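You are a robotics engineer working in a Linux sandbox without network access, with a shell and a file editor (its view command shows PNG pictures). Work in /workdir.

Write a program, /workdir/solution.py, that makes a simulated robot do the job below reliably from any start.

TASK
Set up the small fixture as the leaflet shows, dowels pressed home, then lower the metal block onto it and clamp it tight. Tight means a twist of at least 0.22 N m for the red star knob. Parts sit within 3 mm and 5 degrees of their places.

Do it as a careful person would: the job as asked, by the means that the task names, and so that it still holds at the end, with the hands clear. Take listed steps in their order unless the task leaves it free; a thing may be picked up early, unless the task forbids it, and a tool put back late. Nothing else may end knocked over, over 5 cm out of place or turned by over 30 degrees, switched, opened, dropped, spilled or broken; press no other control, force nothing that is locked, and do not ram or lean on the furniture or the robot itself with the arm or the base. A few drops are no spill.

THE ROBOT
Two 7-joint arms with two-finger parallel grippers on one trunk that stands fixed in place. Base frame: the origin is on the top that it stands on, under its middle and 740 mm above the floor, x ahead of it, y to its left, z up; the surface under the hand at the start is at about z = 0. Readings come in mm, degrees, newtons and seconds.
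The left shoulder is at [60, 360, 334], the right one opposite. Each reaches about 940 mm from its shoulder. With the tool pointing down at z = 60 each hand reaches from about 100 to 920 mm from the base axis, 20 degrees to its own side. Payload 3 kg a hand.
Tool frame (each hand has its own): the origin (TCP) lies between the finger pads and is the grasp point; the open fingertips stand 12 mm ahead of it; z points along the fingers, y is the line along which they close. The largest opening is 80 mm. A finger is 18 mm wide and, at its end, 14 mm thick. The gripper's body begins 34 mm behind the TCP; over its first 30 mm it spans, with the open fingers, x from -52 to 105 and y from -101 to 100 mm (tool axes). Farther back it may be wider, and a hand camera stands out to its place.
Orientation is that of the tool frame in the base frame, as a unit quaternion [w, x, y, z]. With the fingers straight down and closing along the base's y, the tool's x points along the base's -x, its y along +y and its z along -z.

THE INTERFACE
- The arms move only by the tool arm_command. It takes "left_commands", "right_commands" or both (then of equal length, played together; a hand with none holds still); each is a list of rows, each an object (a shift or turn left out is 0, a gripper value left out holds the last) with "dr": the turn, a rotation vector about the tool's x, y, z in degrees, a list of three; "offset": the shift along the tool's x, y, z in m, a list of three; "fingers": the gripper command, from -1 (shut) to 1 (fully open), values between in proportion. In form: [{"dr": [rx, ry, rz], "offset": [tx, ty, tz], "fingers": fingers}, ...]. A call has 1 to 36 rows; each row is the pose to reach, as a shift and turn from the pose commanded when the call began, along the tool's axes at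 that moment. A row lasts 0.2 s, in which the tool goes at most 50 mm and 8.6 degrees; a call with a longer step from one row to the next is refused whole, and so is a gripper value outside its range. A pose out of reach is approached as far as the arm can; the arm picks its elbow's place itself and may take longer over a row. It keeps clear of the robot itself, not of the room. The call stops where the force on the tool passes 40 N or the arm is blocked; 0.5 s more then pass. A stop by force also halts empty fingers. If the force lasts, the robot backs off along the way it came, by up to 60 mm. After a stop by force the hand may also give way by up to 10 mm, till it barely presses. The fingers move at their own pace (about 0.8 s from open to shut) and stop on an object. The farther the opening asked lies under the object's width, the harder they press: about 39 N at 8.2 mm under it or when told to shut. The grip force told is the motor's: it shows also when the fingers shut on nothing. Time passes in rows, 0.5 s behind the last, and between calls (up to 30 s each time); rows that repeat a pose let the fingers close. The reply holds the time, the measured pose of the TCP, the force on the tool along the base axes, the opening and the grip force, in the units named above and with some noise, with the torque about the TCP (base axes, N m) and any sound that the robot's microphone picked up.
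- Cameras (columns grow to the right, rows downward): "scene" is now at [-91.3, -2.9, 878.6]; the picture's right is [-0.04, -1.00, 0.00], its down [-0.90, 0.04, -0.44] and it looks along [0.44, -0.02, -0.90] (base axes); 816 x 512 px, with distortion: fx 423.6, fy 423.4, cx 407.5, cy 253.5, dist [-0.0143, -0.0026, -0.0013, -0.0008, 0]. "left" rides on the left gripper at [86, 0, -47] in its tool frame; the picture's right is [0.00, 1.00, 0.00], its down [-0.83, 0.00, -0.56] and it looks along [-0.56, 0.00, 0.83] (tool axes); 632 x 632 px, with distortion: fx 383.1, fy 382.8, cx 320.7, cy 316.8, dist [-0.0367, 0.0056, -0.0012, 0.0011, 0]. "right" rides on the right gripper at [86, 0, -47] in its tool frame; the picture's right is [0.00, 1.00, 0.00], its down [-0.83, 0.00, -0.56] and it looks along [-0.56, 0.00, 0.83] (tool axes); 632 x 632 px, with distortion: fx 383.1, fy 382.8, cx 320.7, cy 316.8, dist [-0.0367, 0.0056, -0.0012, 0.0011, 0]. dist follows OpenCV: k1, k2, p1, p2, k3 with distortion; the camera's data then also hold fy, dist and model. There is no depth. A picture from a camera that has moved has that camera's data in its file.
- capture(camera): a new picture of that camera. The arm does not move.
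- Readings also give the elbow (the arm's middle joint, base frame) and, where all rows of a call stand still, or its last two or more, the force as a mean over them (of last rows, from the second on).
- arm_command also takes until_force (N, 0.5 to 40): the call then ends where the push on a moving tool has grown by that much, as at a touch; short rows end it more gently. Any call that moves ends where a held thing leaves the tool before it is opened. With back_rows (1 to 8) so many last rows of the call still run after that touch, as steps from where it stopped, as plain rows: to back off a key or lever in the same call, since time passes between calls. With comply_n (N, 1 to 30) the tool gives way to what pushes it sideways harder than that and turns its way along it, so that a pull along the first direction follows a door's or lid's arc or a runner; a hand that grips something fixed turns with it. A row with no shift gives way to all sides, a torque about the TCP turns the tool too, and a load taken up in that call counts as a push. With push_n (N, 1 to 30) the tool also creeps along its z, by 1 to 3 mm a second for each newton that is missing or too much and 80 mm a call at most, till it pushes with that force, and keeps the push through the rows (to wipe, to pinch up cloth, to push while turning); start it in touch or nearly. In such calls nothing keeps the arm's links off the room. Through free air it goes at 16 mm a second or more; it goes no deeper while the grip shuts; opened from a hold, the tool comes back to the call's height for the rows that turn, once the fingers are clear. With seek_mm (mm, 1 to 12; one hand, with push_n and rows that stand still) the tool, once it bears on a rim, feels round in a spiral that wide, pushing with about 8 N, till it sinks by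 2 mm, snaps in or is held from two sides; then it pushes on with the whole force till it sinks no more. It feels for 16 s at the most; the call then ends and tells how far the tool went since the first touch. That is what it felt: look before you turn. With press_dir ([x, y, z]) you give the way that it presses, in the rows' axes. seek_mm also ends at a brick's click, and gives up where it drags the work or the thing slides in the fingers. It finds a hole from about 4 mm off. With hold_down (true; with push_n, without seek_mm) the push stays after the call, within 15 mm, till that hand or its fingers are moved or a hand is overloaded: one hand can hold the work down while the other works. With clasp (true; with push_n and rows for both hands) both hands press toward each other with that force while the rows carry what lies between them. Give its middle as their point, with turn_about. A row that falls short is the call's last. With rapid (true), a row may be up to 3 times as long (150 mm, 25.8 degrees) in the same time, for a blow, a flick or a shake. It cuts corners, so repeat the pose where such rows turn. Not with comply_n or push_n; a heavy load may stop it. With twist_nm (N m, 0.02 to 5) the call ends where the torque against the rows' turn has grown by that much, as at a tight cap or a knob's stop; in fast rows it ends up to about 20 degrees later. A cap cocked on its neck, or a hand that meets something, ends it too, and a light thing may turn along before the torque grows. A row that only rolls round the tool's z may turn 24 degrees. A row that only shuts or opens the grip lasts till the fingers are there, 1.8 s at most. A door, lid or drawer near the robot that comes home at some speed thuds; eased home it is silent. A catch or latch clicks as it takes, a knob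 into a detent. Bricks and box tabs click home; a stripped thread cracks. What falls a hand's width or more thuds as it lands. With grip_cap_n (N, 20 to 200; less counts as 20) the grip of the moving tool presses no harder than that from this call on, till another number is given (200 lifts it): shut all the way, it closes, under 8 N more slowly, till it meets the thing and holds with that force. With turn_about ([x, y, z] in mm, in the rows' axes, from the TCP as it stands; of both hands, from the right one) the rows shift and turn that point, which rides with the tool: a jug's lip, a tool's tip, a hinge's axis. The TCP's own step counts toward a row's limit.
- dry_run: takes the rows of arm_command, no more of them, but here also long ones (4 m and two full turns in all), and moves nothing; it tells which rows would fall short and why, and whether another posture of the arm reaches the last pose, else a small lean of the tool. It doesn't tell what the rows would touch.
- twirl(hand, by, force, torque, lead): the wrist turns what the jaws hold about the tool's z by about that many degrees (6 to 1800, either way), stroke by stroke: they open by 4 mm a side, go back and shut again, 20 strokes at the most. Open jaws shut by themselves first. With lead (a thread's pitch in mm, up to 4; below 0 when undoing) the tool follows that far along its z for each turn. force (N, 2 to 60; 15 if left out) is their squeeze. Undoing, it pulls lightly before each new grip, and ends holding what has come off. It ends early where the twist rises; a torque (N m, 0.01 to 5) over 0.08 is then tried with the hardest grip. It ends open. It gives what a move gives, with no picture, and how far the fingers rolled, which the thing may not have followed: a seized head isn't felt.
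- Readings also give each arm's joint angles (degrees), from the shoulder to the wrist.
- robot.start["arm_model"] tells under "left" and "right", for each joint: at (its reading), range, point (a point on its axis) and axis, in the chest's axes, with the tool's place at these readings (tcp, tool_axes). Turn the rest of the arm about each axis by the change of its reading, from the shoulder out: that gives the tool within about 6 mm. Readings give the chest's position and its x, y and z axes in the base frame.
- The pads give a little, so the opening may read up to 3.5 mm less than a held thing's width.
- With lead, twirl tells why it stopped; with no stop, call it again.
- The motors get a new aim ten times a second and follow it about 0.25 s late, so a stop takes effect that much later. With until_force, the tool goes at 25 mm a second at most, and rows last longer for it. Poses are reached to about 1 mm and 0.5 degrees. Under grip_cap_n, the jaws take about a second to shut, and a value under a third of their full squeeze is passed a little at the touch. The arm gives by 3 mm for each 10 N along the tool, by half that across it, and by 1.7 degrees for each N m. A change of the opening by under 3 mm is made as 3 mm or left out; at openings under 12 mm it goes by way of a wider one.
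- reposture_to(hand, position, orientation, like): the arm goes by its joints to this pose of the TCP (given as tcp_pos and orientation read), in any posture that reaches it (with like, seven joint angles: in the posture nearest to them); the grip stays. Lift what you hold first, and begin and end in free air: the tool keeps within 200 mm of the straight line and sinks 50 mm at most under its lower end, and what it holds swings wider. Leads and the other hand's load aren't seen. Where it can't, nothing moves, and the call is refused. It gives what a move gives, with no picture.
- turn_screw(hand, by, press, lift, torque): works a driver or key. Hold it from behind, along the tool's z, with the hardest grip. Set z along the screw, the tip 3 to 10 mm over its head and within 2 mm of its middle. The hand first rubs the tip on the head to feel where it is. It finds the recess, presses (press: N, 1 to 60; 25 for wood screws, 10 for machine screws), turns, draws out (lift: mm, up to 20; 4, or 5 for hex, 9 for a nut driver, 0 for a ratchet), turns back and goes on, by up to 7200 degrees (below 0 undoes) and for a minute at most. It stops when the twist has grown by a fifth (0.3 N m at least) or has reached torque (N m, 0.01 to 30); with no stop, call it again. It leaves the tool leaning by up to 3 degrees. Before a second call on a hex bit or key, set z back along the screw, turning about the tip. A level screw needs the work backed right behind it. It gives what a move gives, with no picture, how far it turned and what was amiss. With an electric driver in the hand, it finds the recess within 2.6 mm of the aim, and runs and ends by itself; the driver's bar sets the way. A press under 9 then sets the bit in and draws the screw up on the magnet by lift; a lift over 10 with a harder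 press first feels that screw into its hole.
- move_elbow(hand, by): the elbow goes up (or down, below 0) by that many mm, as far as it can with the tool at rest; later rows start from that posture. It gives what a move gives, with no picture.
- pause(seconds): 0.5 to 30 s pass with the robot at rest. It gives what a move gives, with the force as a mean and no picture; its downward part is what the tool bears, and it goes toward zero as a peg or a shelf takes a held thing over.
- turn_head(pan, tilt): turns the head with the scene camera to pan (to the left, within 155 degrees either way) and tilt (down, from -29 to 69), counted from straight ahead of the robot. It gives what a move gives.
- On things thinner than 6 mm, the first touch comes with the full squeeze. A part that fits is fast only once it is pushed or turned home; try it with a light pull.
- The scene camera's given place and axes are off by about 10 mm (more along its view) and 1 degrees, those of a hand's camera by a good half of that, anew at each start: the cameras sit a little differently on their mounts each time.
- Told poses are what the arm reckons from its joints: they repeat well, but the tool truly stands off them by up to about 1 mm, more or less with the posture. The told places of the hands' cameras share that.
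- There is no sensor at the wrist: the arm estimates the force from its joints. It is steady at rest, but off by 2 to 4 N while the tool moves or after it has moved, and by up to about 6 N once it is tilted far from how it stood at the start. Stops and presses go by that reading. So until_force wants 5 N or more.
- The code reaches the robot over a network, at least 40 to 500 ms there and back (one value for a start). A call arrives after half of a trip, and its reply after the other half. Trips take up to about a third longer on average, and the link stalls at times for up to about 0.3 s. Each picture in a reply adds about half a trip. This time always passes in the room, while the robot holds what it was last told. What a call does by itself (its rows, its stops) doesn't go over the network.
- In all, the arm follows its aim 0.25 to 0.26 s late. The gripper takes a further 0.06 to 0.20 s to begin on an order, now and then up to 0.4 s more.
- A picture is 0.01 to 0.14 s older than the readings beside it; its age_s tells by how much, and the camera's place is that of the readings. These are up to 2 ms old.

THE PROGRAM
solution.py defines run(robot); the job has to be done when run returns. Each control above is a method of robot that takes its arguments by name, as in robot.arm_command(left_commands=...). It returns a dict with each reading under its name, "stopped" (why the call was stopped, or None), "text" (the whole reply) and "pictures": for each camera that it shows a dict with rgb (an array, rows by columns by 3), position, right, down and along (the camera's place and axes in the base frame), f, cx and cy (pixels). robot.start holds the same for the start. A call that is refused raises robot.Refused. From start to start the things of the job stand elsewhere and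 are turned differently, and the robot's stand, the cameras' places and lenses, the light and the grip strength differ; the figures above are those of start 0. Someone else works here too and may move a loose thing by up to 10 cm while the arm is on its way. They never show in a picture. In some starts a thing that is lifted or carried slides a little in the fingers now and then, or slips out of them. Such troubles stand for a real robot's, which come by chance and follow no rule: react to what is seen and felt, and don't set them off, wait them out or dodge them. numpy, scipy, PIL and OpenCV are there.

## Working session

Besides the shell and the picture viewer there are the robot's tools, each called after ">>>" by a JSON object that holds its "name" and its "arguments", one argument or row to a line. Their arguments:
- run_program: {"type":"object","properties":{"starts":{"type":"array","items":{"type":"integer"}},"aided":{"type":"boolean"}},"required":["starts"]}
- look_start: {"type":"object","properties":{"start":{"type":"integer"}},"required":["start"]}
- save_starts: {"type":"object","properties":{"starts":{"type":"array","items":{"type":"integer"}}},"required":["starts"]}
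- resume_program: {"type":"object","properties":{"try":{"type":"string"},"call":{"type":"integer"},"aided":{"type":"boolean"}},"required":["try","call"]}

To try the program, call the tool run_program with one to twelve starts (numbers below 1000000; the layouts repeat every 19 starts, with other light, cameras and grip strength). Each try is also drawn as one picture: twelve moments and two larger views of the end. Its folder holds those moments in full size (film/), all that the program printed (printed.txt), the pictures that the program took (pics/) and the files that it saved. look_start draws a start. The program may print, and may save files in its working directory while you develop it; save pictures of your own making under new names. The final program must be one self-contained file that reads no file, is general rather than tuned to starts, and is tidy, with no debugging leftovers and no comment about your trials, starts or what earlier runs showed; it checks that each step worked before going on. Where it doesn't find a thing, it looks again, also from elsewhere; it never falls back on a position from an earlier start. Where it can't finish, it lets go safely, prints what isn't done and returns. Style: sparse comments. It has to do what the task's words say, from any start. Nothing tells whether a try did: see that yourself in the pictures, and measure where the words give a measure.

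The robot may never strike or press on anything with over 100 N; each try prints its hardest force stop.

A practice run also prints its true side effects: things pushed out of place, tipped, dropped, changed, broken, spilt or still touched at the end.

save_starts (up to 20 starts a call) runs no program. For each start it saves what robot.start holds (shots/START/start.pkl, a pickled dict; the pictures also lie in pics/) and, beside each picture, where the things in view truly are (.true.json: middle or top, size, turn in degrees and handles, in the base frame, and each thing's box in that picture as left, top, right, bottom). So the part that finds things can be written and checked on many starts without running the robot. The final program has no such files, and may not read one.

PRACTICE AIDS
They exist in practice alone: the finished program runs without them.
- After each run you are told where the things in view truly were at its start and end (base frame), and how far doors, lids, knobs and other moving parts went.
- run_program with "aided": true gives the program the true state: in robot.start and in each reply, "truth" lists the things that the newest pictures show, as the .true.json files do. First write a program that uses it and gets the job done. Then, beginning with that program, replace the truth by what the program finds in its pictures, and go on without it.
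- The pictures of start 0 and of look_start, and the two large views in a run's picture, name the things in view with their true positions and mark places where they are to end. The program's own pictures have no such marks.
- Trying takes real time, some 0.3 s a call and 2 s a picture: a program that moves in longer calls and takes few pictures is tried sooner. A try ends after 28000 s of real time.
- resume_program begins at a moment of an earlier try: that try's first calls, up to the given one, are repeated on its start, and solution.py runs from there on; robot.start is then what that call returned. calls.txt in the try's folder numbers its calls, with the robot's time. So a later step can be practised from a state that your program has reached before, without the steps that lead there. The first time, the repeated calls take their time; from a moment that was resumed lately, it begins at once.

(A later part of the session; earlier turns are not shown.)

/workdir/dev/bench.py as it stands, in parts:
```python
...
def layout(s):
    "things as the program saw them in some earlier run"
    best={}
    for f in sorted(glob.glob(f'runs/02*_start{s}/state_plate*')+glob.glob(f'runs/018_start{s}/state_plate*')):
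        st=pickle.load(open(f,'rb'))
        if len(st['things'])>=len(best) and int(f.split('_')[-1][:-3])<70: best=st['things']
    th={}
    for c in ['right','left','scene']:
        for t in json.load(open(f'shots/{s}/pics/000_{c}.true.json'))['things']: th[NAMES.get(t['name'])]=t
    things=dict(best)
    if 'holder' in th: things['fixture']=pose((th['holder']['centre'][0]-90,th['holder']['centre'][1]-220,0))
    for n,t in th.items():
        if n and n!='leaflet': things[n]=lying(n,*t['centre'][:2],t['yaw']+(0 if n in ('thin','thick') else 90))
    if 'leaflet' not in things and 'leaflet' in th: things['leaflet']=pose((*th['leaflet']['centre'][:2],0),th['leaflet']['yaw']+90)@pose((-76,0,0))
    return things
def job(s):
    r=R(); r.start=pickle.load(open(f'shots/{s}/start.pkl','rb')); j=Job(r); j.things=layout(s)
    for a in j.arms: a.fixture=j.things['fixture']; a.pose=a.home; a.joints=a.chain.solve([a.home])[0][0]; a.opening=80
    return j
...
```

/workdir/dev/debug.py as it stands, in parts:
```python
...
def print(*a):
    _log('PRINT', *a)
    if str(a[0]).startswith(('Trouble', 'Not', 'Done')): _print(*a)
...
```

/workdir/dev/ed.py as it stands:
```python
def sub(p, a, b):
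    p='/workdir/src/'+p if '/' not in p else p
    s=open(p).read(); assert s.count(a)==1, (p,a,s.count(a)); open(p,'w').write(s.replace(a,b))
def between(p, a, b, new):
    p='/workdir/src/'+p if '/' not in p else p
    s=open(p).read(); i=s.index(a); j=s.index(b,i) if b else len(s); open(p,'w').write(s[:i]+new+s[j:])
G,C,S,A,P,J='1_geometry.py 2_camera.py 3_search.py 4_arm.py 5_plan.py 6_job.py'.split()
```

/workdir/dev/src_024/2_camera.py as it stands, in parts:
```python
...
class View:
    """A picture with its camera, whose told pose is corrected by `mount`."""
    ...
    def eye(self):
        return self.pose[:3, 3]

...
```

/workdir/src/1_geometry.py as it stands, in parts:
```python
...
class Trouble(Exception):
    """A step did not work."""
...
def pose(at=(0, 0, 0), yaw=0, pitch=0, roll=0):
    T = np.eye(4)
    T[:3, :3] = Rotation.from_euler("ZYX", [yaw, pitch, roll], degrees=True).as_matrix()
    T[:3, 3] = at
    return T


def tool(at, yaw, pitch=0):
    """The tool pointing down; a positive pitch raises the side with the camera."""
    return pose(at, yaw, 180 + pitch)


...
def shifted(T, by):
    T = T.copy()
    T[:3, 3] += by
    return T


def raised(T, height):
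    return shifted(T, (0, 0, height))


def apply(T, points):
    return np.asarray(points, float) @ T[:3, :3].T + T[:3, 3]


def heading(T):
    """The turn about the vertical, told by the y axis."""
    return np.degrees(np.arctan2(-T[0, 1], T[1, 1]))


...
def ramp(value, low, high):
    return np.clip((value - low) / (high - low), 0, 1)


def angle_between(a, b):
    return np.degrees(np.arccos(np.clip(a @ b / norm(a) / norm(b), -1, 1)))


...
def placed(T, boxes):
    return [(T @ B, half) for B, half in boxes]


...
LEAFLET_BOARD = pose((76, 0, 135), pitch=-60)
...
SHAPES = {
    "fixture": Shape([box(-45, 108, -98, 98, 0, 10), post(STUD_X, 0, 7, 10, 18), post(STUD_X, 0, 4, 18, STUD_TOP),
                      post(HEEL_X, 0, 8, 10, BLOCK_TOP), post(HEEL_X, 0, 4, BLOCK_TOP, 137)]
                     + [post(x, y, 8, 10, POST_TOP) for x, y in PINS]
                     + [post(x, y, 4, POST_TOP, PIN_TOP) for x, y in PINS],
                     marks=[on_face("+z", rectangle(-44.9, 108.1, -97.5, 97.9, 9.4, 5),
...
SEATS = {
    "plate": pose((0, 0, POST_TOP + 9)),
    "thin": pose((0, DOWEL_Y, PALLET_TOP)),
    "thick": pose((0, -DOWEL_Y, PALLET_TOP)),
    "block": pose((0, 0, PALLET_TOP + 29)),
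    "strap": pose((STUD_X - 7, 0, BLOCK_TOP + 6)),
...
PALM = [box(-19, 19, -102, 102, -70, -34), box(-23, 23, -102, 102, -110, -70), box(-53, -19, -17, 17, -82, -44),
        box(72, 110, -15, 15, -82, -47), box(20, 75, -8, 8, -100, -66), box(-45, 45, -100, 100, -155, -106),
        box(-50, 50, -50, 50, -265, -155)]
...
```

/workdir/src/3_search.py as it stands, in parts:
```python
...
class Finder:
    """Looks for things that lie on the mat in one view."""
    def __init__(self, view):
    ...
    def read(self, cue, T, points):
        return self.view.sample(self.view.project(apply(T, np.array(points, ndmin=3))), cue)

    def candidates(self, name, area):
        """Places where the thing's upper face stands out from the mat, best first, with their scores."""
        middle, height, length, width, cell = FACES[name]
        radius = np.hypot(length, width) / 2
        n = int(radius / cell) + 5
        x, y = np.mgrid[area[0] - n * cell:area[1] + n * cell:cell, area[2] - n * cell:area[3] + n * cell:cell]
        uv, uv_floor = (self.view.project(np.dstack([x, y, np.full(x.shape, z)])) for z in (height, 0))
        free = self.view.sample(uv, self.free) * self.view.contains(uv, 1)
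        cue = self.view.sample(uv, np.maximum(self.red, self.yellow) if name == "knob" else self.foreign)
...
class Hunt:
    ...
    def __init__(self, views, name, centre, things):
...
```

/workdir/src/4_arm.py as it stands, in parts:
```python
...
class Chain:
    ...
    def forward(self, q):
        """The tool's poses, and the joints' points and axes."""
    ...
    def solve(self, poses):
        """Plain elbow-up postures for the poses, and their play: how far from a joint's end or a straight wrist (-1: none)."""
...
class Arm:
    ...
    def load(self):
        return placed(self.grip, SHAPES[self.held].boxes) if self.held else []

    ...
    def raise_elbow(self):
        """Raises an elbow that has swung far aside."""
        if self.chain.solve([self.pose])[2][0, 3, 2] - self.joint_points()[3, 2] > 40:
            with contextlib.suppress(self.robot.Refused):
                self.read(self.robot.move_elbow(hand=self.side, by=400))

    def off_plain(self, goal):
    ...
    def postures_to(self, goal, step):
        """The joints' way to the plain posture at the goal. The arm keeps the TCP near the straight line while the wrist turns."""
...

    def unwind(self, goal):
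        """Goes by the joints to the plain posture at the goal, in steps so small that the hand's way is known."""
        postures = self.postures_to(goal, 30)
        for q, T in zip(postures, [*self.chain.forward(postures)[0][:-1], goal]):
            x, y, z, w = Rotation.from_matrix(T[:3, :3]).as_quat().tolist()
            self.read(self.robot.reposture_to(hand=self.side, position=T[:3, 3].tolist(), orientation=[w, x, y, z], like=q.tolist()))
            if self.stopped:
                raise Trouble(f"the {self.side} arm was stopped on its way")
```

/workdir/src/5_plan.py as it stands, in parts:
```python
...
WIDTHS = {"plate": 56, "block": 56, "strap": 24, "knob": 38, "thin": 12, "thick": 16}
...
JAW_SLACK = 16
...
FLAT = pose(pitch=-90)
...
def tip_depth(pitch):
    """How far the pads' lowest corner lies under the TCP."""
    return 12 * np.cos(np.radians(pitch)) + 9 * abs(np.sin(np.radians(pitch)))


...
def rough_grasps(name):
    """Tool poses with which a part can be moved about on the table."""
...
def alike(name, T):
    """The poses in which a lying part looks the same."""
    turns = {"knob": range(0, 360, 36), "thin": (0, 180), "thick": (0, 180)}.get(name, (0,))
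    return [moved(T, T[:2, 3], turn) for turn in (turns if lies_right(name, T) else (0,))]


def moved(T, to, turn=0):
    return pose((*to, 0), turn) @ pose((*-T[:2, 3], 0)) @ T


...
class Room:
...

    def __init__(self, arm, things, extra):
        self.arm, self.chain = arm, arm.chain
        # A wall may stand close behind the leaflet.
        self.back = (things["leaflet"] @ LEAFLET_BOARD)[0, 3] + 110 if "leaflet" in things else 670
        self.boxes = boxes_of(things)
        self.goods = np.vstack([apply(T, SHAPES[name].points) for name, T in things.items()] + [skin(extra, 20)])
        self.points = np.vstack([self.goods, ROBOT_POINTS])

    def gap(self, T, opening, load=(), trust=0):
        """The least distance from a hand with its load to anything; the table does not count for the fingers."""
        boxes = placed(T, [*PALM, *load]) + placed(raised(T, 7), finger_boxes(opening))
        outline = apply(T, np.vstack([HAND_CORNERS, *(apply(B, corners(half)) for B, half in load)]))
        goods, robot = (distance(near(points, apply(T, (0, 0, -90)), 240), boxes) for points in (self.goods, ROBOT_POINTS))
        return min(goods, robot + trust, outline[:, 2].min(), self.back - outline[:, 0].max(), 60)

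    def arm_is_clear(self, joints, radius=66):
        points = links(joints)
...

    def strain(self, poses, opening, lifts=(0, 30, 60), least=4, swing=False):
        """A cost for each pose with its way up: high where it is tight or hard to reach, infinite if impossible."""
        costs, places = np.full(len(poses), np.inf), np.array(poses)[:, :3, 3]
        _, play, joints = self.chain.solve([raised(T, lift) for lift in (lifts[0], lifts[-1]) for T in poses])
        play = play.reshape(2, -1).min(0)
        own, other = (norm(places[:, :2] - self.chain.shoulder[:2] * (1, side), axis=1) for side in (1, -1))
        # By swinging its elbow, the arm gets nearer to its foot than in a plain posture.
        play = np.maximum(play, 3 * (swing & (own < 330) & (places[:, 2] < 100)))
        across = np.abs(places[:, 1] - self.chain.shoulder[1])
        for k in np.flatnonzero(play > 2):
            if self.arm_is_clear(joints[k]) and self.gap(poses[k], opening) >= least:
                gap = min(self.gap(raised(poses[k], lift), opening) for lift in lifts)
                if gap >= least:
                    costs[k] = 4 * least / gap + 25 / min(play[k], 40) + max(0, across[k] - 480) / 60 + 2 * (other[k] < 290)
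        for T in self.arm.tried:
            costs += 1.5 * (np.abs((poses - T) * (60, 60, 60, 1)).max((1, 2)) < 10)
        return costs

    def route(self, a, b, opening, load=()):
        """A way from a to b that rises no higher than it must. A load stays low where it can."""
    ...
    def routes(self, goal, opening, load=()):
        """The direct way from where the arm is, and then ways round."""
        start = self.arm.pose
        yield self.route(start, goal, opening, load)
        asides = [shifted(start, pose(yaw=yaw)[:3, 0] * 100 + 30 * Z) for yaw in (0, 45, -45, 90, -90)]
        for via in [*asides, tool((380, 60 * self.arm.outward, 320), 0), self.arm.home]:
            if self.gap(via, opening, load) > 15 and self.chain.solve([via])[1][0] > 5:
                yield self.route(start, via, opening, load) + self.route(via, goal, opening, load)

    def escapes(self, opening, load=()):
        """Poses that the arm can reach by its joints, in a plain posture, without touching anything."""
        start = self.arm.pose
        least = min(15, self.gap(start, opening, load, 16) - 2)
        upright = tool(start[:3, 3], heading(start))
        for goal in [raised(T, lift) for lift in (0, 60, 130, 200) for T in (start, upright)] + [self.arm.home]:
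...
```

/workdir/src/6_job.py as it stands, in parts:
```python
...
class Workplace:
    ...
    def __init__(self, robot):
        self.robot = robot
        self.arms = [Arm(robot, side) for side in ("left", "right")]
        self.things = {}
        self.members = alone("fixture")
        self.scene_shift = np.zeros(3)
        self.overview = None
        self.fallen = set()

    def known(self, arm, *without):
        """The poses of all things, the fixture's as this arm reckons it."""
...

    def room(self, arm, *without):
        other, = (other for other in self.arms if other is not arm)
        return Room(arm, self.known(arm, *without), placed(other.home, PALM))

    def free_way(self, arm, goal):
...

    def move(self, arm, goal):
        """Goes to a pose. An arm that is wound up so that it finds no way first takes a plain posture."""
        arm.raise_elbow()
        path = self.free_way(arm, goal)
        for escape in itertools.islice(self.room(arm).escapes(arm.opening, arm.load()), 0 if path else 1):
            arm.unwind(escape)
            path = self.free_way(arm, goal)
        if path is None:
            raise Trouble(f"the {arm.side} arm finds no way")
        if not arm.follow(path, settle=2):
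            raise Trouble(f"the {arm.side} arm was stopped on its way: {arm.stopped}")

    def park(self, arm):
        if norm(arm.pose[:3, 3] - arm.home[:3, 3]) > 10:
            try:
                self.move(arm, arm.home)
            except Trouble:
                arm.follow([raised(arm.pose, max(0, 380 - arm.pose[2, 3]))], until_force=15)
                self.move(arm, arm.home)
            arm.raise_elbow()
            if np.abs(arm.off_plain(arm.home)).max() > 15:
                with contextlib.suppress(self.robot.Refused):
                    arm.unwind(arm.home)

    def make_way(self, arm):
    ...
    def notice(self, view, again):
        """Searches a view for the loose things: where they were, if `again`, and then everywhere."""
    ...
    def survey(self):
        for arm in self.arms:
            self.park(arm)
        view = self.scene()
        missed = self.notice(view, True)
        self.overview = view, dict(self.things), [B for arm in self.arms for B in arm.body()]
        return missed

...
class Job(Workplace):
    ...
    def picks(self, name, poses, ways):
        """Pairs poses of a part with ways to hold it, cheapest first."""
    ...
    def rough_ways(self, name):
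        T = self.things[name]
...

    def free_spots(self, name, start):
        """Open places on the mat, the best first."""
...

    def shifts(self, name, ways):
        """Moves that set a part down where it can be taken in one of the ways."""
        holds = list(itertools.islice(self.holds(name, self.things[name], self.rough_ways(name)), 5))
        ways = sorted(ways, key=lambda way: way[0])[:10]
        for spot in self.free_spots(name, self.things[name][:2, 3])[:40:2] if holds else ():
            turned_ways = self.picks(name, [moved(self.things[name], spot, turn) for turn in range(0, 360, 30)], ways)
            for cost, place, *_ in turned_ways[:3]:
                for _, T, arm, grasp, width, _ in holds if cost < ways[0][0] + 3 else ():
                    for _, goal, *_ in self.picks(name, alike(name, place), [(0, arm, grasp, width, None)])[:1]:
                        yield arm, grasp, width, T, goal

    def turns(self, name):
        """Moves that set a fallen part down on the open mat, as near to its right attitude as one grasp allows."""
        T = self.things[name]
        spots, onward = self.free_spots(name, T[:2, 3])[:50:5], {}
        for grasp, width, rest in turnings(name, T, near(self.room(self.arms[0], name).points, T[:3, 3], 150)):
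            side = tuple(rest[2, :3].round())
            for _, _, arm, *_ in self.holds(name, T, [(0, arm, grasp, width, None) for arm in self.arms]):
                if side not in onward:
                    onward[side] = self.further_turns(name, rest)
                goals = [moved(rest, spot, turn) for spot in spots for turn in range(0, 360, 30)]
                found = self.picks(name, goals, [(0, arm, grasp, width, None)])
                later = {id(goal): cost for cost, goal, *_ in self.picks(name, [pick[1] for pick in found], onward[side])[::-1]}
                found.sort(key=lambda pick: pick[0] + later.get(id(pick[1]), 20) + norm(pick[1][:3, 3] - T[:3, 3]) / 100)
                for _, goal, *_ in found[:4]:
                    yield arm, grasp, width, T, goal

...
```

```bash
cd /workdir && cp -r src dev/src_026 && cat dev/b_old.txt dev/b_new.txt && ls shots | tr '\n' ' ' && cat > dev/t36.py <<'E'
import pickle,glob,sys,json
import numpy as np
exec(''.join(open(f).read()+'\n' for f in sorted(glob.glob('src/[1-9]_*.py'))))
np.set_printoptions(suppress=True,precision=2,linewidth=220)
for s in sorted(int(d.split('/')[1]) for d in glob.glob('shots/*')):
    st=pickle.load(open(f'shots/{s}/start.pkl','rb')); v=View(st['pictures']['scene']); f=Finder(v)
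    th={t['name']:t for t in json.load(open(f'shots/{s}/pics/000_scene.true.json'))['things']}
    out=[]
    for y0,y1 in ((-600,-250),(250,600),(-600,600)):
        x,y=np.mgrid[450:800:3,y0:y1:10]
        share=1-f.read(f.foreign,np.eye(4),np.dstack([x,y,0*x])).mean(1)
        out.append(int(x[(share<0.12).argmax(),0]))
    print(s,out,'holder',th.get('dowel holder',{}).get('centre'),'leaflet',th.get('leaflet',{}).get('centre'))
E
python3 dev/t36.py
```

```text
0 plate:r12 thin:r7 thick:r6 block:l10 strap:DRAG100>l8(q6 7) knob:r14(q6 -5) 59s
1 plate:r10 thin:r6 thick:l7 block:r9 strap:r5(q6 -1) knob:DRAG70>r3 26s
2 plate:l11 thin:l9 thick:shiftr66>l6 block:r7 strap:l12 knob:r4(q6 1) 16s
3 plate:l8(q6 -12) thin:l7 thick:l11(q6 -28) block:r8 strap:l15 12s
4 plate:l12 thin:r9 thick:l6 block:l11 strap:r8 knob:shiftl143>l4 43s
5 plate:r9 thin:shiftr113>l5 thick:r6 block:r9 strap:r5(q6 2) knob:r4(q6 8) 16s
6 plate:r12 thin:r11 thick:DRAG70>shiftl456>l6 block:l10 strap:r7 knob:l5 74s
7 plate:r11 thin:l5 thick:l7 block:l10(q6 12) strap:r6 knob:l7 15s
8 plate:r12 thin:l5 thick:r6 block:l11 strap:r6 knob:r6(q6 10) 13s
9 plate:r9 thin:DRAG40>r8 thick:l10 block:r12 strap:r4(q6 4) knob:l6 51s
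10 plate:r10 thin:r12(q6 2) thick:l9 block:r12 strap:l5 knob:r4(q6 7) 19s
11 plate:l11 thin:NONE thick:l6(q6 -8) block:shiftr434>r6 strap:r7(q6 13) knob:r3 49s
12 plate:r12(q6 -0) thin:l11(q6 2) thick:r15 block:r9 strap:l9 knob:shiftr195>r5(q6 4) 21s
13 plate:r11(q6 8) thin:r6 thick:DRAG40>shiftr258>l8 block:shiftr179>r7 strap:l9 56s
14 plate:r10 thin:DRAG40>shiftr196>l5 thick:r7 block:l8(q6 14) strap:l8 knob:shiftl313>r3(q6 8) 62s
0 plate:r13 thin:r7 thick:r6 block:l10 strap:DRAG100>r8 knob:r14(q6 -5) 56s
1 plate:r10 thin:r5 thick:r7 block:r8 strap:r6 knob:DRAG70>r4 26s
2 plate:l11 thin:l9 thick:shiftr66>l5 block:r7 strap:l13 knob:l5 16s
3 plate:r8 thin:r7 thick:l14(q6 -30) block:r8 strap:l15 14s
4 plate:l12 thin:r8 thick:l6 block:l11 strap:r9 knob:shiftl143>l5 47s
5 plate:r9 thin:shiftl113>r4 thick:l6 block:r9 strap:r6 knob:r7(q6 10) 18s
6 plate:r13 thin:shiftr38>r5 thick:DRAG40>shiftl313>l6 block:l10 strap:r7 knob:l5 87s
7 plate:r12 thin:l6 thick:l7 block:l11(q6 14) strap:r6 knob:l7 14s
8 plate:r13 thin:l5 thick:r6 block:l15(q6 10) strap:r5 knob:r8(q6 12) 13s
9 plate:r9 thin:DRAG40>r8 thick:l10 block:r11 strap:r5 knob:l7 52s
10 plate:r11 thin:l8 thick:l8 block:r12 strap:l5 knob:l6 19s
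11 plate:l11 thin:NONE thick:r8 block:shiftr434>l7 strap:r9(q6 12) knob:r5 48s
12 plate:r14(q6 12) thin:shiftl232>l5 thick:r16 block:r9 strap:l9 knob:DRAG40>DRAG40>DRAG40>r11(q6 -1) 155s
0 1 10 11 12 13 14 15 16 17 18 2 3 4 5 6 7 8 9 0 [759, 768, 765] holder [415.0, 220.0, 8.0] leaflet [621.0, -71.0, 133.0]
1 [732, 741, 738] holder [415.0, 170.0, 8.0] leaflet [587.0, -14.0, 133.0]
2 [729, 729, 729] holder [415.0, 270.0, 8.0] leaflet [623.0, -6.0, 133.0]
3 [753, 756, 753] holder [415.0, 70.0, 8.0] leaflet [587.0, -58.0, 133.0]
4 [684, 696, 693] holder [365.0, 220.0, 8.0] leaflet [553.0, -61.0, 133.0]
5 [729, 711, 726] holder [415.0, 120.0, 8.0] leaflet [626.0, -42.0, 133.0]
6 [729, 720, 726] holder [365.0, 220.0, 8.0] leaflet [549.0, -34.0, 133.0]
7 [735, 744, 741] holder [415.0, 170.0, 8.0] leaflet [584.0, -116.0, 133.0]
8 [714, 750, 747] holder [415.0, 170.0, 8.0] leaflet [631.0, -35.0, 133.0]
9 [780, 768, 777] holder [415.0, 270.0, 8.0] leaflet [604.0, 91.0, 133.0]
10 [690, 693, 690] holder None leaflet [515.0, 89.0, 133.0]
11 [732, 729, 729] holder [415.0, 120.0, 8.0] leaflet [612.0, -82.0, 133.0]
12 [678, 681, 681] holder [365.0, 120.0, 8.0] leaflet [567.0, -114.0, 133.0]
13 [669, 687, 684] holder [315.0, 120.0, 8.0] leaflet [524.0, -100.0, 133.0]
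14 [744, 765, 762] holder [415.0, 170.0, 8.0] leaflet [581.0, -57.0, 133.0]
15 [726, 726, 726] holder [415.0, 270.0, 8.0] leaflet [597.0, 53.0, 133.0]
16 [765, 750, 762] holder [415.0, 270.0, 8.0] leaflet [630.0, 44.0, 133.0]
17 [756, 753, 753] holder [415.0, 170.0, 8.0] leaflet [623.0, -94.0, 133.0]
18 [717, 705, 717] holder [415.0, 270.0, 8.0] leaflet [580.0, 190.0, 133.0]
```

```bash
cd /workdir && cat > dev/t36.py <<'E'
import pickle,glob,sys,json
import numpy as np
exec(''.join(open(f).read()+'\n' for f in sorted(glob.glob('src/[1-9]_*.py'))))
np.set_printoptions(suppress=True,precision=0,linewidth=220)
for s in range(19):
    fs=sorted(glob.glob(f'runs/02*_start{s}/*_s_survey.pkl')+glob.glob(f'runs/018_start{s}/*_s_survey.pkl'))
    for fn in fs:
        d=pickle.load(open(fn,'rb'))
        if np.abs(d['shift']).max()>0 and 'leaflet' in d['things']: break
    else: continue
    v=View(d['pic']); v.pose=shifted(v.pose,d['shift']); f=Finder(v); out=[]
    for y0,y1 in ((-600,-250),(250,600),(-600,600)):
        x,y=np.mgrid[450:830:3,y0:y1:10]
        share=1-f.read(f.foreign,np.eye(4),np.dstack([x,y,0*x])).mean(1)
        out.append(int(x[(share<0.12).argmax(),0]))
    fx=d['things']['fixture'][0,3]
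    print(s,out,'shift',d['shift'],'fix',d['things']['fixture'][:2,3],'end-fix',round(out[2]-fx),'old back',round((d['things']['leaflet']@LEAFLET_BOARD)[0,3]+110), 'rear', round(apply(d['things']['leaflet'],SHAPES['leaflet'].points)[:,0].max()),fn)
E
python3 dev/t36.py
```

```text
1 [738, 744, 744] shift [5. 8. 0.] fix [324. -50.] end-fix 420 old back 674 rear 694 runs/018_start1/010_s_survey.pkl
2 [741, 741, 741] shift [13. -6.  0.] fix [324.  48.] end-fix 417 old back 708 rear 724 runs/018_start2/010_s_survey.pkl
3 [750, 750, 750] shift [-4.  0.  0.] fix [ 324. -150.] end-fix 426 old back 679 rear 718 runs/018_start3/010_s_survey.pkl
4 [690, 702, 699] shift [  4. -16.   0.] fix [274.  -2.] end-fix 425 old back 639 rear 653 runs/018_start4/010_s_survey.pkl
5 [744, 729, 741] shift [ 16. -11.   0.] fix [ 326. -100.] end-fix 415 old back 712 rear 732 runs/018_start5/010_s_survey.pkl
6 [711, 702, 708] shift [-20.  -1.   0.] fix [275.  -2.] end-fix 433 old back 640 rear 674 runs/018_start6/010_s_survey.pkl
7 [738, 747, 744] shift [  3. -13.   0.] fix [323. -50.] end-fix 421 old back 670 rear 698 runs/020_start7/010_s_survey.pkl
8 [729, 765, 762] shift [ 15. -22.   0.] fix [326. -50.] end-fix 436 old back 720 rear 740 runs/025_start8/010_s_survey.pkl
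9 [762, 750, 759] shift [-18.  -0.   0.] fix [326.  50.] end-fix 433 old back 696 rear 721 runs/020_start9/010_s_survey.pkl
10 [702, 702, 702] shift [11.  6.  0.] fix [276.   1.] end-fix 426 old back 605 rear 615 runs/020_start10/010_s_survey.pkl
11 [747, 741, 744] shift [ 12. -20.   0.] fix [ 325. -100.] end-fix 419 old back 700 rear 714 runs/020_start11/010_s_survey.pkl
12 [687, 690, 690] shift [10.  5.  0.] fix [ 274. -100.] end-fix 416 old back 653 rear 662 runs/021_start12/010_s_survey.pkl
13 [651, 669, 666] shift [-19. -33.   0.] fix [ 223. -101.] end-fix 443 old back 617 rear 629 runs/021_start13/010_s_survey.pkl
14 [741, 762, 759] shift [-2.  8.  0.] fix [325. -51.] end-fix 434 old back 672 rear 693 runs/021_start14/010_s_survey.pkl
15 [738, 741, 738] shift [13.  3.  0.] fix [325.  49.] end-fix 413 old back 684 rear 693 runs/021_start15/010_s_survey.pkl
16 [762, 747, 759] shift [-3. 17.  0.] fix [325.  51.] end-fix 434 old back 722 rear 735 runs/021_start16/010_s_survey.pkl
17 [753, 747, 750] shift [-6. 12.  0.] fix [324. -50.] end-fix 426 old back 713 rear 728 runs/021_start17/010_s_survey.pkl
18 [744, 729, 741] shift [25.  3.  0.] fix [326.  49.] end-fix 415 old back 667 rear 701 runs/021_start18/010_s_survey.pkl
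```

View /workdir/shots/1/pics/000_scene.png

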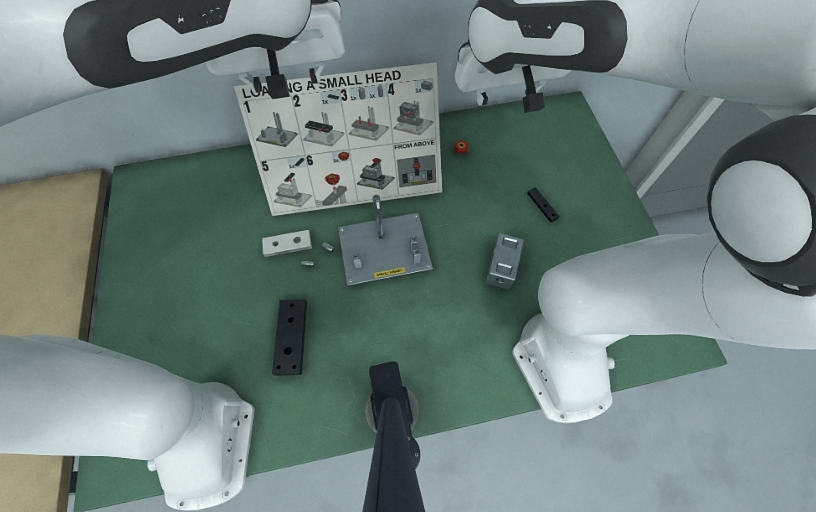

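```bash
cd /workdir && PYTHONPATH=dev python3 - <<'E'
from ed import *
sub(S,'''    def candidates(self, name, area):''','''    def mat_end(self):
        """How far ahead the mat reaches."""
        x, y = np.mgrid[450:830:3, -600:601:10]
        covered = self.read(self.foreign, np.eye(4), np.dstack([x, y, 0 * x])).mean(1)
        return x[(covered > 0.88).argmax(), 0]

    def candidates(self, name, area):''')
sub(P,'''    def __init__(self, arm, things, extra):
        self.arm, self.chain = arm, arm.chain
        # A wall may stand close behind the leaflet.
        self.back = (things["leaflet"] @ LEAFLET_BOARD)[0, 3] + 110 if "leaflet" in things else 670
''','''    def __init__(self, arm, things, extra, mat_end):
        self.arm, self.chain = arm, arm.chain
        # A wall may stand right behind the mat.
        self.back = max(mat_end - 28, (things["leaflet"] @ LEAFLET_BOARD)[0, 3] + 110 if "leaflet" in things else 620)
''')
sub(P,'''25 / min(play[k], 40) + max(0, across[k] - 480) / 60 + 2 * (other[k] < 290)''','''25 / min(play[k], 40) + max(0, across[k] - 480) / 60 + 6 * ramp(other[k], 310, 220)''')
sub(P,'''                yield self.route(start, via, opening, load) + self.route(via, goal, opening, load)
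''','''                yield self.route(start, via, opening, load) + self.route(via, goal, opening, load)
        least = min(15, self.gap(start, opening, load, 16) - 2)
        for length, yaw in itertools.product((70, 140), (0, 45, -45, 90, -90)):
            level = [shifted(start, pose(yaw=yaw)[:3, 0] * length * t) for t in np.linspace(0.2, 1, 5)]
            if all(self.gap(T, opening, load, 16) > least for T in level):
                yield level + self.route(level[-1], goal, opening, load)
''')
sub(P,'"""The direct way from where the arm is, and then ways round."""','"""The direct way from where the arm is, then ways round, then ways that begin with a level step aside."""')
sub(J,'''        self.overview = None
''','''        self.overview, self.mat_end = None, 700
''')
sub(J,'placed(other.home, PALM))','placed(other.home, PALM), self.mat_end)')
sub(J,'''        missed = self.notice(view, True)
''','''        missed, self.mat_end = self.notice(view, True), Finder(view).mat_end()
''')
sub(J,'''        for escape in itertools.islice(self.room(arm).escapes(arm.opening, arm.load()), 0 if path else 1):
            arm.unwind(escape)
            path = self.free_way(arm, goal)
        if path is None:
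''','''        if path is None and any(map(arm.unwind, self.room(arm).escapes(arm.opening, arm.load()))):
            path = self.free_way(arm, goal)
        if path is None:
''')
sub(J,'''                with contextlib.suppress(self.robot.Refused):
                    arm.unwind(arm.home)
''','''                arm.unwind(arm.home)
''')
between(A,'    def unwind(self, goal):',None,'''    def unwind(self, goal):
        """Goes by the joints to the plain posture at the goal, in steps so small that the hand's way is known. Tells whether it could."""
        postures = self.postures_to(goal, 30)
        for q, T in zip(postures, [*self.chain.forward(postures)[0][:-1], goal]):
            x, y, z, w = Rotation.from_matrix(T[:3, :3]).as_quat().tolist()
            try:
                self.read(self.robot.reposture_to(hand=self.side, position=T[:3, 3].tolist(), orientation=[w, x, y, z], like=q.tolist()))
            except self.robot.Refused:
                return False
            if self.stopped:
                raise Trouble(f"the {self.side} arm was stopped on its way")
        return True
''')
between(J,'    def shifts(self, name, ways):','    def turns(self, name):','''    def shifts(self, name, ways):
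        """Moves that set a part down where it can be taken in one of the ways; the awkward ones come last."""
        holds = list(itertools.islice(self.holds(name, self.things[name], self.rough_ways(name)), 5))
        ways, awkward = sorted(ways, key=lambda way: way[0])[:10], []
        for spot in self.free_spots(name, self.things[name][:2, 3])[:40:2] if holds else ():
            onward = self.picks(name, [moved(self.things[name], spot, turn) for turn in range(0, 360, 30)], ways)
            for (cost, place, *_), (_, T, arm, grasp, width, _) in itertools.product(onward[:3], holds):
                for strain, goal, *_ in self.picks(name, alike(name, place), [(0, arm, grasp, width, None)])[:1]:
                    if cost + strain < ways[0][0] + 5.5:
                        yield arm, grasp, width, T, goal
                    else:
                        awkward.append((cost + strain, (arm, grasp, width, T, goal)))
        yield from (move for _, move in sorted(awkward, key=lambda pair: pair[0]))

''')
E
sed -i "s/r.start=pickle.load(open(f'shots\/{s}\/start.pkl','rb')); j=Job(r); j.things=layout(s)/r.start=pickle.load(open(f'shots\/{s}\/start.pkl','rb')); j=Job(r); j.things=layout(s); j.mat_end=j.things['fixture'][0,3]+418/" dev/bench.py
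(timeout 560 python3 dev/bench.py src 11 1 12 13 15 17 > dev/b1.txt 2>&1 &  timeout 560 python3 dev/bench.py src 0 6 9 14 16 18 > dev/b2.txt 2>&1; wait); cat dev/b1.txt dev/b2.txt
```

```text
11 plate:l11 thin:NONE thick:r8 block:shiftr434>l7 strap:r9(q6 12) knob:r4 49s
1 plate:r13 thin:r5 thick:r7 block:r8 strap:r6 knob:r7 14s
12 plate:r17(q6 12) thin:shiftr192>l5 thick:r16 block:r9 strap:l13 knob:shiftr196>l7 74s
13 plate:r17(q6 9) thin:l6 thick:DRAG40>shiftl327>l7 block:shiftr30>r7 strap:l12 110s
15 plate:l10 thin:l6 thick:DRAG70>r5 block:l8 strap:r12 knob:l4 56s
17 plate:r7 thin:r5 thick:shiftl126>l4 block:l14 strap:l15 knob:l6 17s
0 plate:r15 thin:r8 thick:r6 block:r11 strap:DRAG100>r8 knob:r14(q6 -5) 58s
6 plate:r17 thin:shiftl251>l6 thick:DRAG40>shiftr411>r6 block:l13 strap:r7 knob:l5 95s
9 plate:r12 thin:DRAG40>r8 thick:l10 block:r11 strap:r5 knob:l9 52s
14 plate:r15 thin:DRAG40>shiftl306>l4 thick:r8 block:r9 strap:l8 knob:shiftr171>l5 74s
16 plate:r18(q6 13) thin:r8 thick:DRAG70>shiftr234>r5 block:l8 strap:r6 knob:l4 52s
18 plate:r13 thin:shiftr31>r5 thick:shiftl259>l5 block:r7 strap:l4 knob:l4 26s
```

```bash
cd /workdir && cat > dev/t37.py <<'E'
import sys; sys.argv=['x','src']+sys.argv[1:]
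src=open('dev/bench.py').read().split("if __name__")[0]; exec(src)
np.set_printoptions(precision=1)
s,name=int(sys.argv[2]),sys.argv[3]
j=job(s)
for n in ('plate','thin','thick','block','strap','knob'):
    if n==name: break
    j.things.pop(n,None); j.members[n]=SEATS[n]
for n,T in j.things.items(): print(n,T[:3,3],round(heading(T)))
T0=j.things[name]
for arm in j.arms:
    room=j.room(arm,name)
    for grasp,width,cost in rough_grasps(name):
        for T in alike(name,T0):
            P=T@grasp; q,play,joints=arm.chain.solve([P,raised(P,60)])
            gaps=[room.gap(raised(P,l),width+JAW_SLACK) for l in (0,30,60)]
            if min(gaps)>-6: print(arm.side,'w',width,'yaw',round(heading(P)),'tilt',round(angle_between(P[:3,2],-Z)),'play',play,'gaps',np.array(gaps),'clear',room.arm_is_clear(joints[0]),room.arm_is_clear(joints[0],57))
E
python3 dev/t37.py 11 thin; grep -n "thin" runs/020_start11/log.txt | head -20
```

```text
fixture [ 325. -100.    0.] 0
leaflet [513.9 -76.4   0. ] -1
block [ 219. -314.   29.] 31
holder [415. 120.   8.] 0
strap [ 352. -403.    6.] 171
knob [ 559.  -439.    11.5] 86
thick [476.  53.   8.] 0
thin [478. -48.   6.] 128
left w 12 yaw 128 tilt 45 play [-1. -1.] gaps [-6.  -2.2 -2.9] clear False False
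right w 12 yaw 128 tilt 45 play [55.9 52.4] gaps [-6.  -2.2 -2.9] clear True True
75: > mount thin
76:  > bring thin
77:   > inspect thin
87:   > shift thin list
88:    > pick left thin <[478.7 -49.    6. ] y30.3>
93:     fit thin [-0.4  1.4  0. ] [ 0.2 -0.  -0. ] q 0.72 at [478.3 -47.6   6. ]
98:     fit thin [-0.  -0.3  0. ] [-0.4 -0.   0. ] q 0.73 at [478.3 -47.9   6.1]
109:   > inspect thin
120:   > pick right thin <[278.3 118.    6. ] y161.2>
125:    fit thin [-2.2  0.9 -0. ] [-3.5  0.   0. ] q 0.50 at [276.1 118.9   6. ]
130:    fit thin [-0.2  0.7 -0. ] [ 5.9  0.  -0. ] q 0.71 at [276.  119.6   5.9]
152:  > confirm right thin <[ 0.  33.  77.1] y-105.0>
154:   PRINT check thin [-0.4 -0.5 -0.4] 0.8 0.71
155:  > press thin
214:    fit fixture+plate+thin [-0.7  0.3  0.7] [-0.1 -0.1 -0. ] q 0.80 at [324.4 -99.2   0.6]
336:    fit fixture+plate+thin+thick [0.1 0.1 0. ] [ 0. -0. -0.] q 1.00 at [325.1 -99.3  -0. ]
382:    fit fixture+plate+thin+thick+block [-0.2  0.2 -0.1] [-0.1 -0.1 -0. ] q 0.91 at [ 324.5 -100.2   -0.2]
429:    fit fixture+plate+thin+thick+block+strap [-0.5  0.2  0.3] [-0.1 -0.1 -0. ] q 0.92 at [ 324.3 -100.2    0.2]
441:    fit fixture+plate+thin+thick+block+strap [-0.3  0.4  0.2] [-0.2 -0.  -0.1] q 0.87 at [ 324.4 -100.     0.1]
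```

View /workdir/shots/11/pics/000_scene.png

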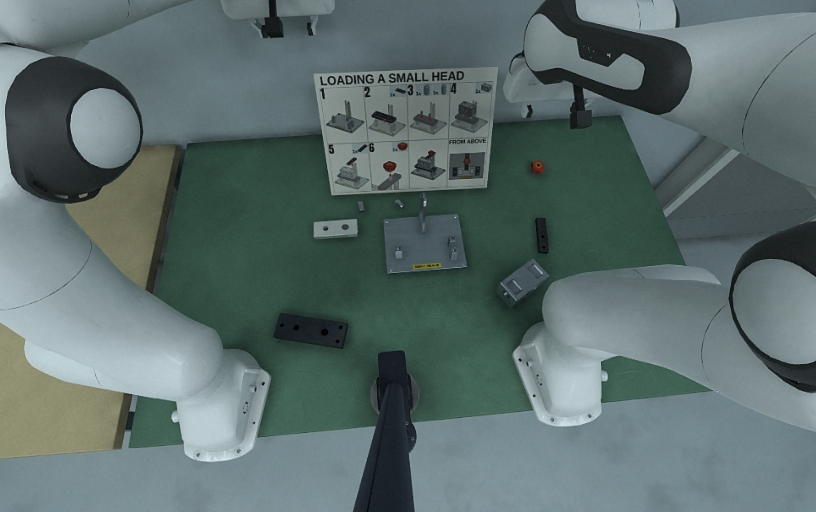

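```bash
cd /workdir && sed -i "s/t\['yaw'\]+(0 if n in ('thin','thick') else 90)/t['yaw']+90/" dev/bench.py && 
(timeout 570 python3 dev/bench.py src 11 1 12 13 15 17 3 5 7 > dev/b1.txt 2>&1 &  timeout 570 python3 dev/bench.py src 0 6 9 14 16 18 2 4 8 10 > dev/b2.txt 2>&1; wait); cat dev/b1.txt dev/b2.txt | sort -n
```

```text
0 plate:r15 thin:l7 thick:l7 block:r11 strap:DRAG100>r8 knob:r14(q6 -5) 56s
1 plate:r13 thin:r7 thick:shiftl166>l5 block:r8 strap:r6 knob:r7 17s
2 plate:l11 thin:l6 thick:r5 block:r7 strap:l17 knob:l5 13s
3 plate:r8 thin:shiftl81>r4 thick:shiftr94>l7 block:r8 strap:l19 19s
4 plate:l12 thin:shiftr232>r7 thick:r10 block:l14 strap:r9 knob:shiftl176>l5 82s
5 plate:r9 thin:r5 thick:l6 block:r9 strap:r6 knob:r7(q6 10) 14s
6 plate:r17 thin:r8 thick:DRAG130>shiftr248>r6 block:l13 strap:r7 knob:l5 112s
7 plate:r15 thin:l7 thick:r6 block:l11(q6 14) strap:r6 knob:l7 14s
8 plate:r17 thin:l5 thick:l7 block:l19(q6 10) strap:r5 knob:r8(q6 12) 13s
9 plate:r12 thin:DRAG40>r9 thick:l6 block:r11 strap:r5 knob:l9 62s
10 plate:r15 thin:l7 thick:shiftl18>l6 block:r12 strap:l6 knob:l6 47s
11 plate:l11 thin:DRAG40>shiftr231>r4 thick:shiftl231>l5 block:shiftr434>l7 strap:r9(q6 12) knob:r4 73s
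12 plate:r17(q6 12) thin:shiftl472>l5 thick:l7 block:r9 strap:l13 knob:shiftr196>l7 75s
13 plate:r17(q6 9) thin:r7 thick:DRAG100>shiftr212>l7 block:shiftr30>r7 strap:l12 112s
14 plate:r15 thin:DRAG40>shiftr145>l5 thick:r6 block:r9 strap:l8 knob:shiftr171>l5 86s
15 plate:l10 thin:l6 thick:shiftr66>r7 block:l8 strap:r12 knob:l4 38s
16 plate:r18(q6 13) thin:r6 thick:shiftl222>r5 block:l8 strap:r6 knob:l4 24s
17 plate:r7 thin:r6 thick:r8 block:l14 strap:l15 knob:l6 17s
18 plate:r13 thin:r6 thick:shiftl259>l5 block:r7 strap:l4 knob:l4 24s
```

```bash
cd /workdir && for a in "11 thin" "6 thick" "9 thin" "13 thick" "14 thin" "0 strap"; do echo "== $a"; python3 dev/t37.py $a | grep -v "^\(block\|knob\|holder\)"; done; grep -c "> drag" runs/02*/log.txt runs/018*/log.txt | grep -v ":0"
```

```text
== 11 thin
fixture [ 325. -100.    0.] 0
leaflet [513.9 -76.4   0. ] -1
strap [ 352. -403.    6.] 171
thick [476.  53.   8.] 90
thin [478. -48.   6.] -142
left w 20 yaw 18 tilt 0 play [24.7 29.7] gaps [1.3 1.3 1.3] clear True True
left w 28 yaw 128 tilt 45 play [-1. -1.] gaps [-6.  -2.2 -2.9] clear False False
right w 20 yaw 18 tilt 0 play [17.  22.9] gaps [1.3 1.3 1.3] clear True True
right w 28 yaw 128 tilt 45 play [55.9 52.4] gaps [-6.  -2.2 -2.9] clear True True
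== 6 thick
fixture [275.   0.   0.] 0
leaflet [454.9 -27.3  -0. ] -7
strap [ 343. -392.    6.] -51
thick [ 210. -104.    8.] 120
== 9 thin
fixture [325.  50.   0.] 0
leaflet [510.5  93.3   0. ] 5
strap [ 445. -322.    6.] -72
thick [287. 338.   8.] 173
thin [442. 173.   6.] -113
left w 12 yaw -113 tilt 0 play [ 5.1 13.4] gaps [-4.6  3.  16.8] clear True True
left w 12 yaw 67 tilt 0 play [ 3.2 12.6] gaps [-4.6  3.   7.9] clear True True
left w 12 yaw -113 tilt 25 play [34.9 30.5] gaps [-0.5 12.  27.1] clear True True
left w 20 yaw -133 tilt 0 play [ 5.1 13.4] gaps [ 1.6 15.6 30.2] clear True True
left w 20 yaw 47 tilt 0 play [ 5.1 13.4] gaps [ 2.2 16.3 28.8] clear True True
left w 20 yaw -133 tilt 25 play [31.8 27.3] gaps [-4.7  8.  22.6] clear True True
left w 28 yaw -23 tilt 0 play [ 5.1 13.4] gaps [-1.5 12.2 13.8] clear True True
left w 28 yaw 157 tilt 0 play [ 5.1 13.4] gaps [-5.1  4.9 13.8] clear True True
left w 28 yaw -23 tilt 25 play [43.2 41.2] gaps [-5.4  5.  10.5] clear True True
left w 28 yaw 157 tilt 25 play [-1.  3.] gaps [-0.7 18.9 20.5] clear True True
right w 12 yaw -113 tilt 0 play [34.3 35. ] gaps [-4.6  3.  16.8] clear True True
right w 12 yaw 67 tilt 0 play [34.1 38.3] gaps [-4.6  3.   7.9] clear True True
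right w 12 yaw -113 tilt 25 play [3. 3.] gaps [-0.5 12.  27.1] clear False False
right w 20 yaw -133 tilt 0 play [34.1 38.3] gaps [ 1.6 15.6 30.2] clear True True
right w 20 yaw 47 tilt 0 play [34.1 38.3] gaps [ 2.2 16.3 28.8] clear True True
right w 20 yaw -133 tilt 25 play [3. 3.] gaps [-4.7  8.  22.6] clear False False
right w 28 yaw -23 tilt 0 play [21.8 23.4] gaps [-1.5 12.2 13.8] clear True True
right w 28 yaw 157 tilt 0 play [34.1 38.3] gaps [-5.1  4.9 13.8] clear True True
right w 28 yaw -23 tilt 25 play [41.4 45.5] gaps [-5.4  5.  10.5] clear True True
right w 28 yaw 157 tilt 25 play [46.5 48.8] gaps [-0.7 18.9 20.5] clear True True
== 13 thick
fixture [ 225. -100.    0.] 0
leaflet [430.6 -95.8   0. ] -1
strap [ 289. -302.    6.] 99
thick [374. -55.   8.] 112
left w 16 yaw 112 tilt 25 play [3. 3.] gaps [-5.3  1.3  1.1] clear True True
left w 28 yaw 22 tilt 25 play [27.6 33.7] gaps [-5.5  0.2 14.2] clear False True
right w 16 yaw 112 tilt 25 play [40.1 36.5] gaps [-5.3  1.3  1.1] clear True True
right w 28 yaw 22 tilt 25 play [40.5 42.2] gaps [-5.5  0.2 14.2] clear False True
== 14 thin
fixture [325. -50.   0.] 0
leaflet [486.2 -54.3   0. ] -3
strap [198. -56.   6.] -128
thick [238.  67.   8.] -86
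thin [437.  64.   6.] -108
left w 28 yaw -18 tilt 0 play [12.  18.6] gaps [-1.5  2.5  3.4] clear True True
left w 28 yaw -18 tilt 25 play [45.7 51.2] gaps [-1.9  2.5  2.5] clear False True
left w 28 yaw 162 tilt 25 play [3. 3.] gaps [-0.6  8.4  8.3] clear True True
right w 28 yaw -18 tilt 0 play [22.6 27.8] gaps [-1.5  2.5  3.4] clear True True
right w 28 yaw -18 tilt 25 play [37.  42.1] gaps [-1.9  2.5  2.5] clear False True
right w 28 yaw 162 tilt 25 play [35.2 36.2] gaps [-0.6  8.4  8.3] clear True True
== 0 strap
fixture [325.   0.   0.] 0
strap [477.  22.   6.] -81
leaflet [545.  -73.7   0. ] 2
left w 24 yaw 99 tilt 20 play [3.  7.7] gaps [-5.2  6.8 15.8] clear True True
right w 24 yaw 99 tilt 20 play [51.4 55.9] gaps [-5.2  6.8 15.8] clear True True
runs/020_start3/log.txt:4
runs/020_start6/log.txt:3
runs/020_start9/log.txt:1
runs/021_start14/log.txt:1
runs/021_start15/log.txt:6
runs/021_start16/log.txt:1
runs/021_start3/log.txt:1
runs/023_start13/log.txt:2
runs/023_start16/log.txt:1
runs/024_start13/log.txt:2
runs/024_start14/log.txt:1
runs/025_start1/log.txt:11
runs/025_start12/log.txt:5
runs/025_start15/log.txt:4
runs/018_start3/log.txt:12
runs/018_start4/log.txt:1
runs/018_start6/log.txt:6
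```

```bash
cd /workdir && PYTHONPATH=dev python3 - <<'E'
from ed import *
between(P,'''        for (yaw, width), pitch in itertools.product(((0, 0), (20, 8)''','''    elif name == "knob":
        for pitch in (0, 20, 35, 50)''','''        across = ((0, 0), (20, 8), (-20, 8), (90, 28 - WIDTHS[name]))
        for (yaw, width), pitch, snug in itertools.product(across, (0, 12, 25, 35, 45, 60), (0, 8)):
            at = (0, 0, 1.5 - SHAPES[name].half[0] + tip_depth(pitch))
            yield FLAT @ tool(at, yaw, pitch), WIDTHS[name] + width - snug, abs(yaw) / 40 + pitch / 40 + snug / 4
''')
E
for a in "11 thin" "9 thin" "13 thick" "14 thin"; do echo "== $a"; python3 dev/t37.py $a | grep  "^\(left\|right\)" | awk '{print}' | grep -v "gaps \[-" ; done
```

```text
== 11 thin
left w 20 yaw 18 tilt 0 play [24.7 29.7] gaps [1.3 1.3 1.3] clear True True
left w 12 yaw 18 tilt 0 play [24.7 29.7] gaps [1.3 1.3 1.3] clear True True
right w 20 yaw 18 tilt 0 play [17.  22.9] gaps [1.3 1.3 1.3] clear True True
right w 12 yaw 18 tilt 0 play [17.  22.9] gaps [1.3 1.3 1.3] clear True True
== 9 thin
left w 20 yaw -133 tilt 0 play [ 5.1 13.4] gaps [ 1.6 15.6 30.2] clear True True
left w 20 yaw 47 tilt 0 play [ 5.1 13.4] gaps [ 2.2 16.3 28.8] clear True True
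left w 12 yaw -133 tilt 0 play [ 5.1 13.4] gaps [ 1.6 15.6 30.2] clear True True
left w 12 yaw 47 tilt 0 play [ 5.1 13.4] gaps [ 2.2 16.3 28.8] clear True True
left w 20 yaw -133 tilt 12 play [17.9 18.6] gaps [ 8.9 23.3 38.2] clear True True
left w 12 yaw -133 tilt 12 play [17.9 18.6] gaps [ 8.9 23.3 38.2] clear True True
right w 20 yaw -133 tilt 0 play [34.1 38.3] gaps [ 1.6 15.6 30.2] clear True True
right w 20 yaw 47 tilt 0 play [34.1 38.3] gaps [ 2.2 16.3 28.8] clear True True
right w 12 yaw -133 tilt 0 play [34.1 38.3] gaps [ 1.6 15.6 30.2] clear True True
right w 12 yaw 47 tilt 0 play [34.1 38.3] gaps [ 2.2 16.3 28.8] clear True True
right w 20 yaw -133 tilt 12 play [15.1 20.5] gaps [ 8.9 23.3 38.2] clear False False
right w 12 yaw -133 tilt 12 play [15.1 20.5] gaps [ 8.9 23.3 38.2] clear False False
== 13 thick
== 14 thin
```

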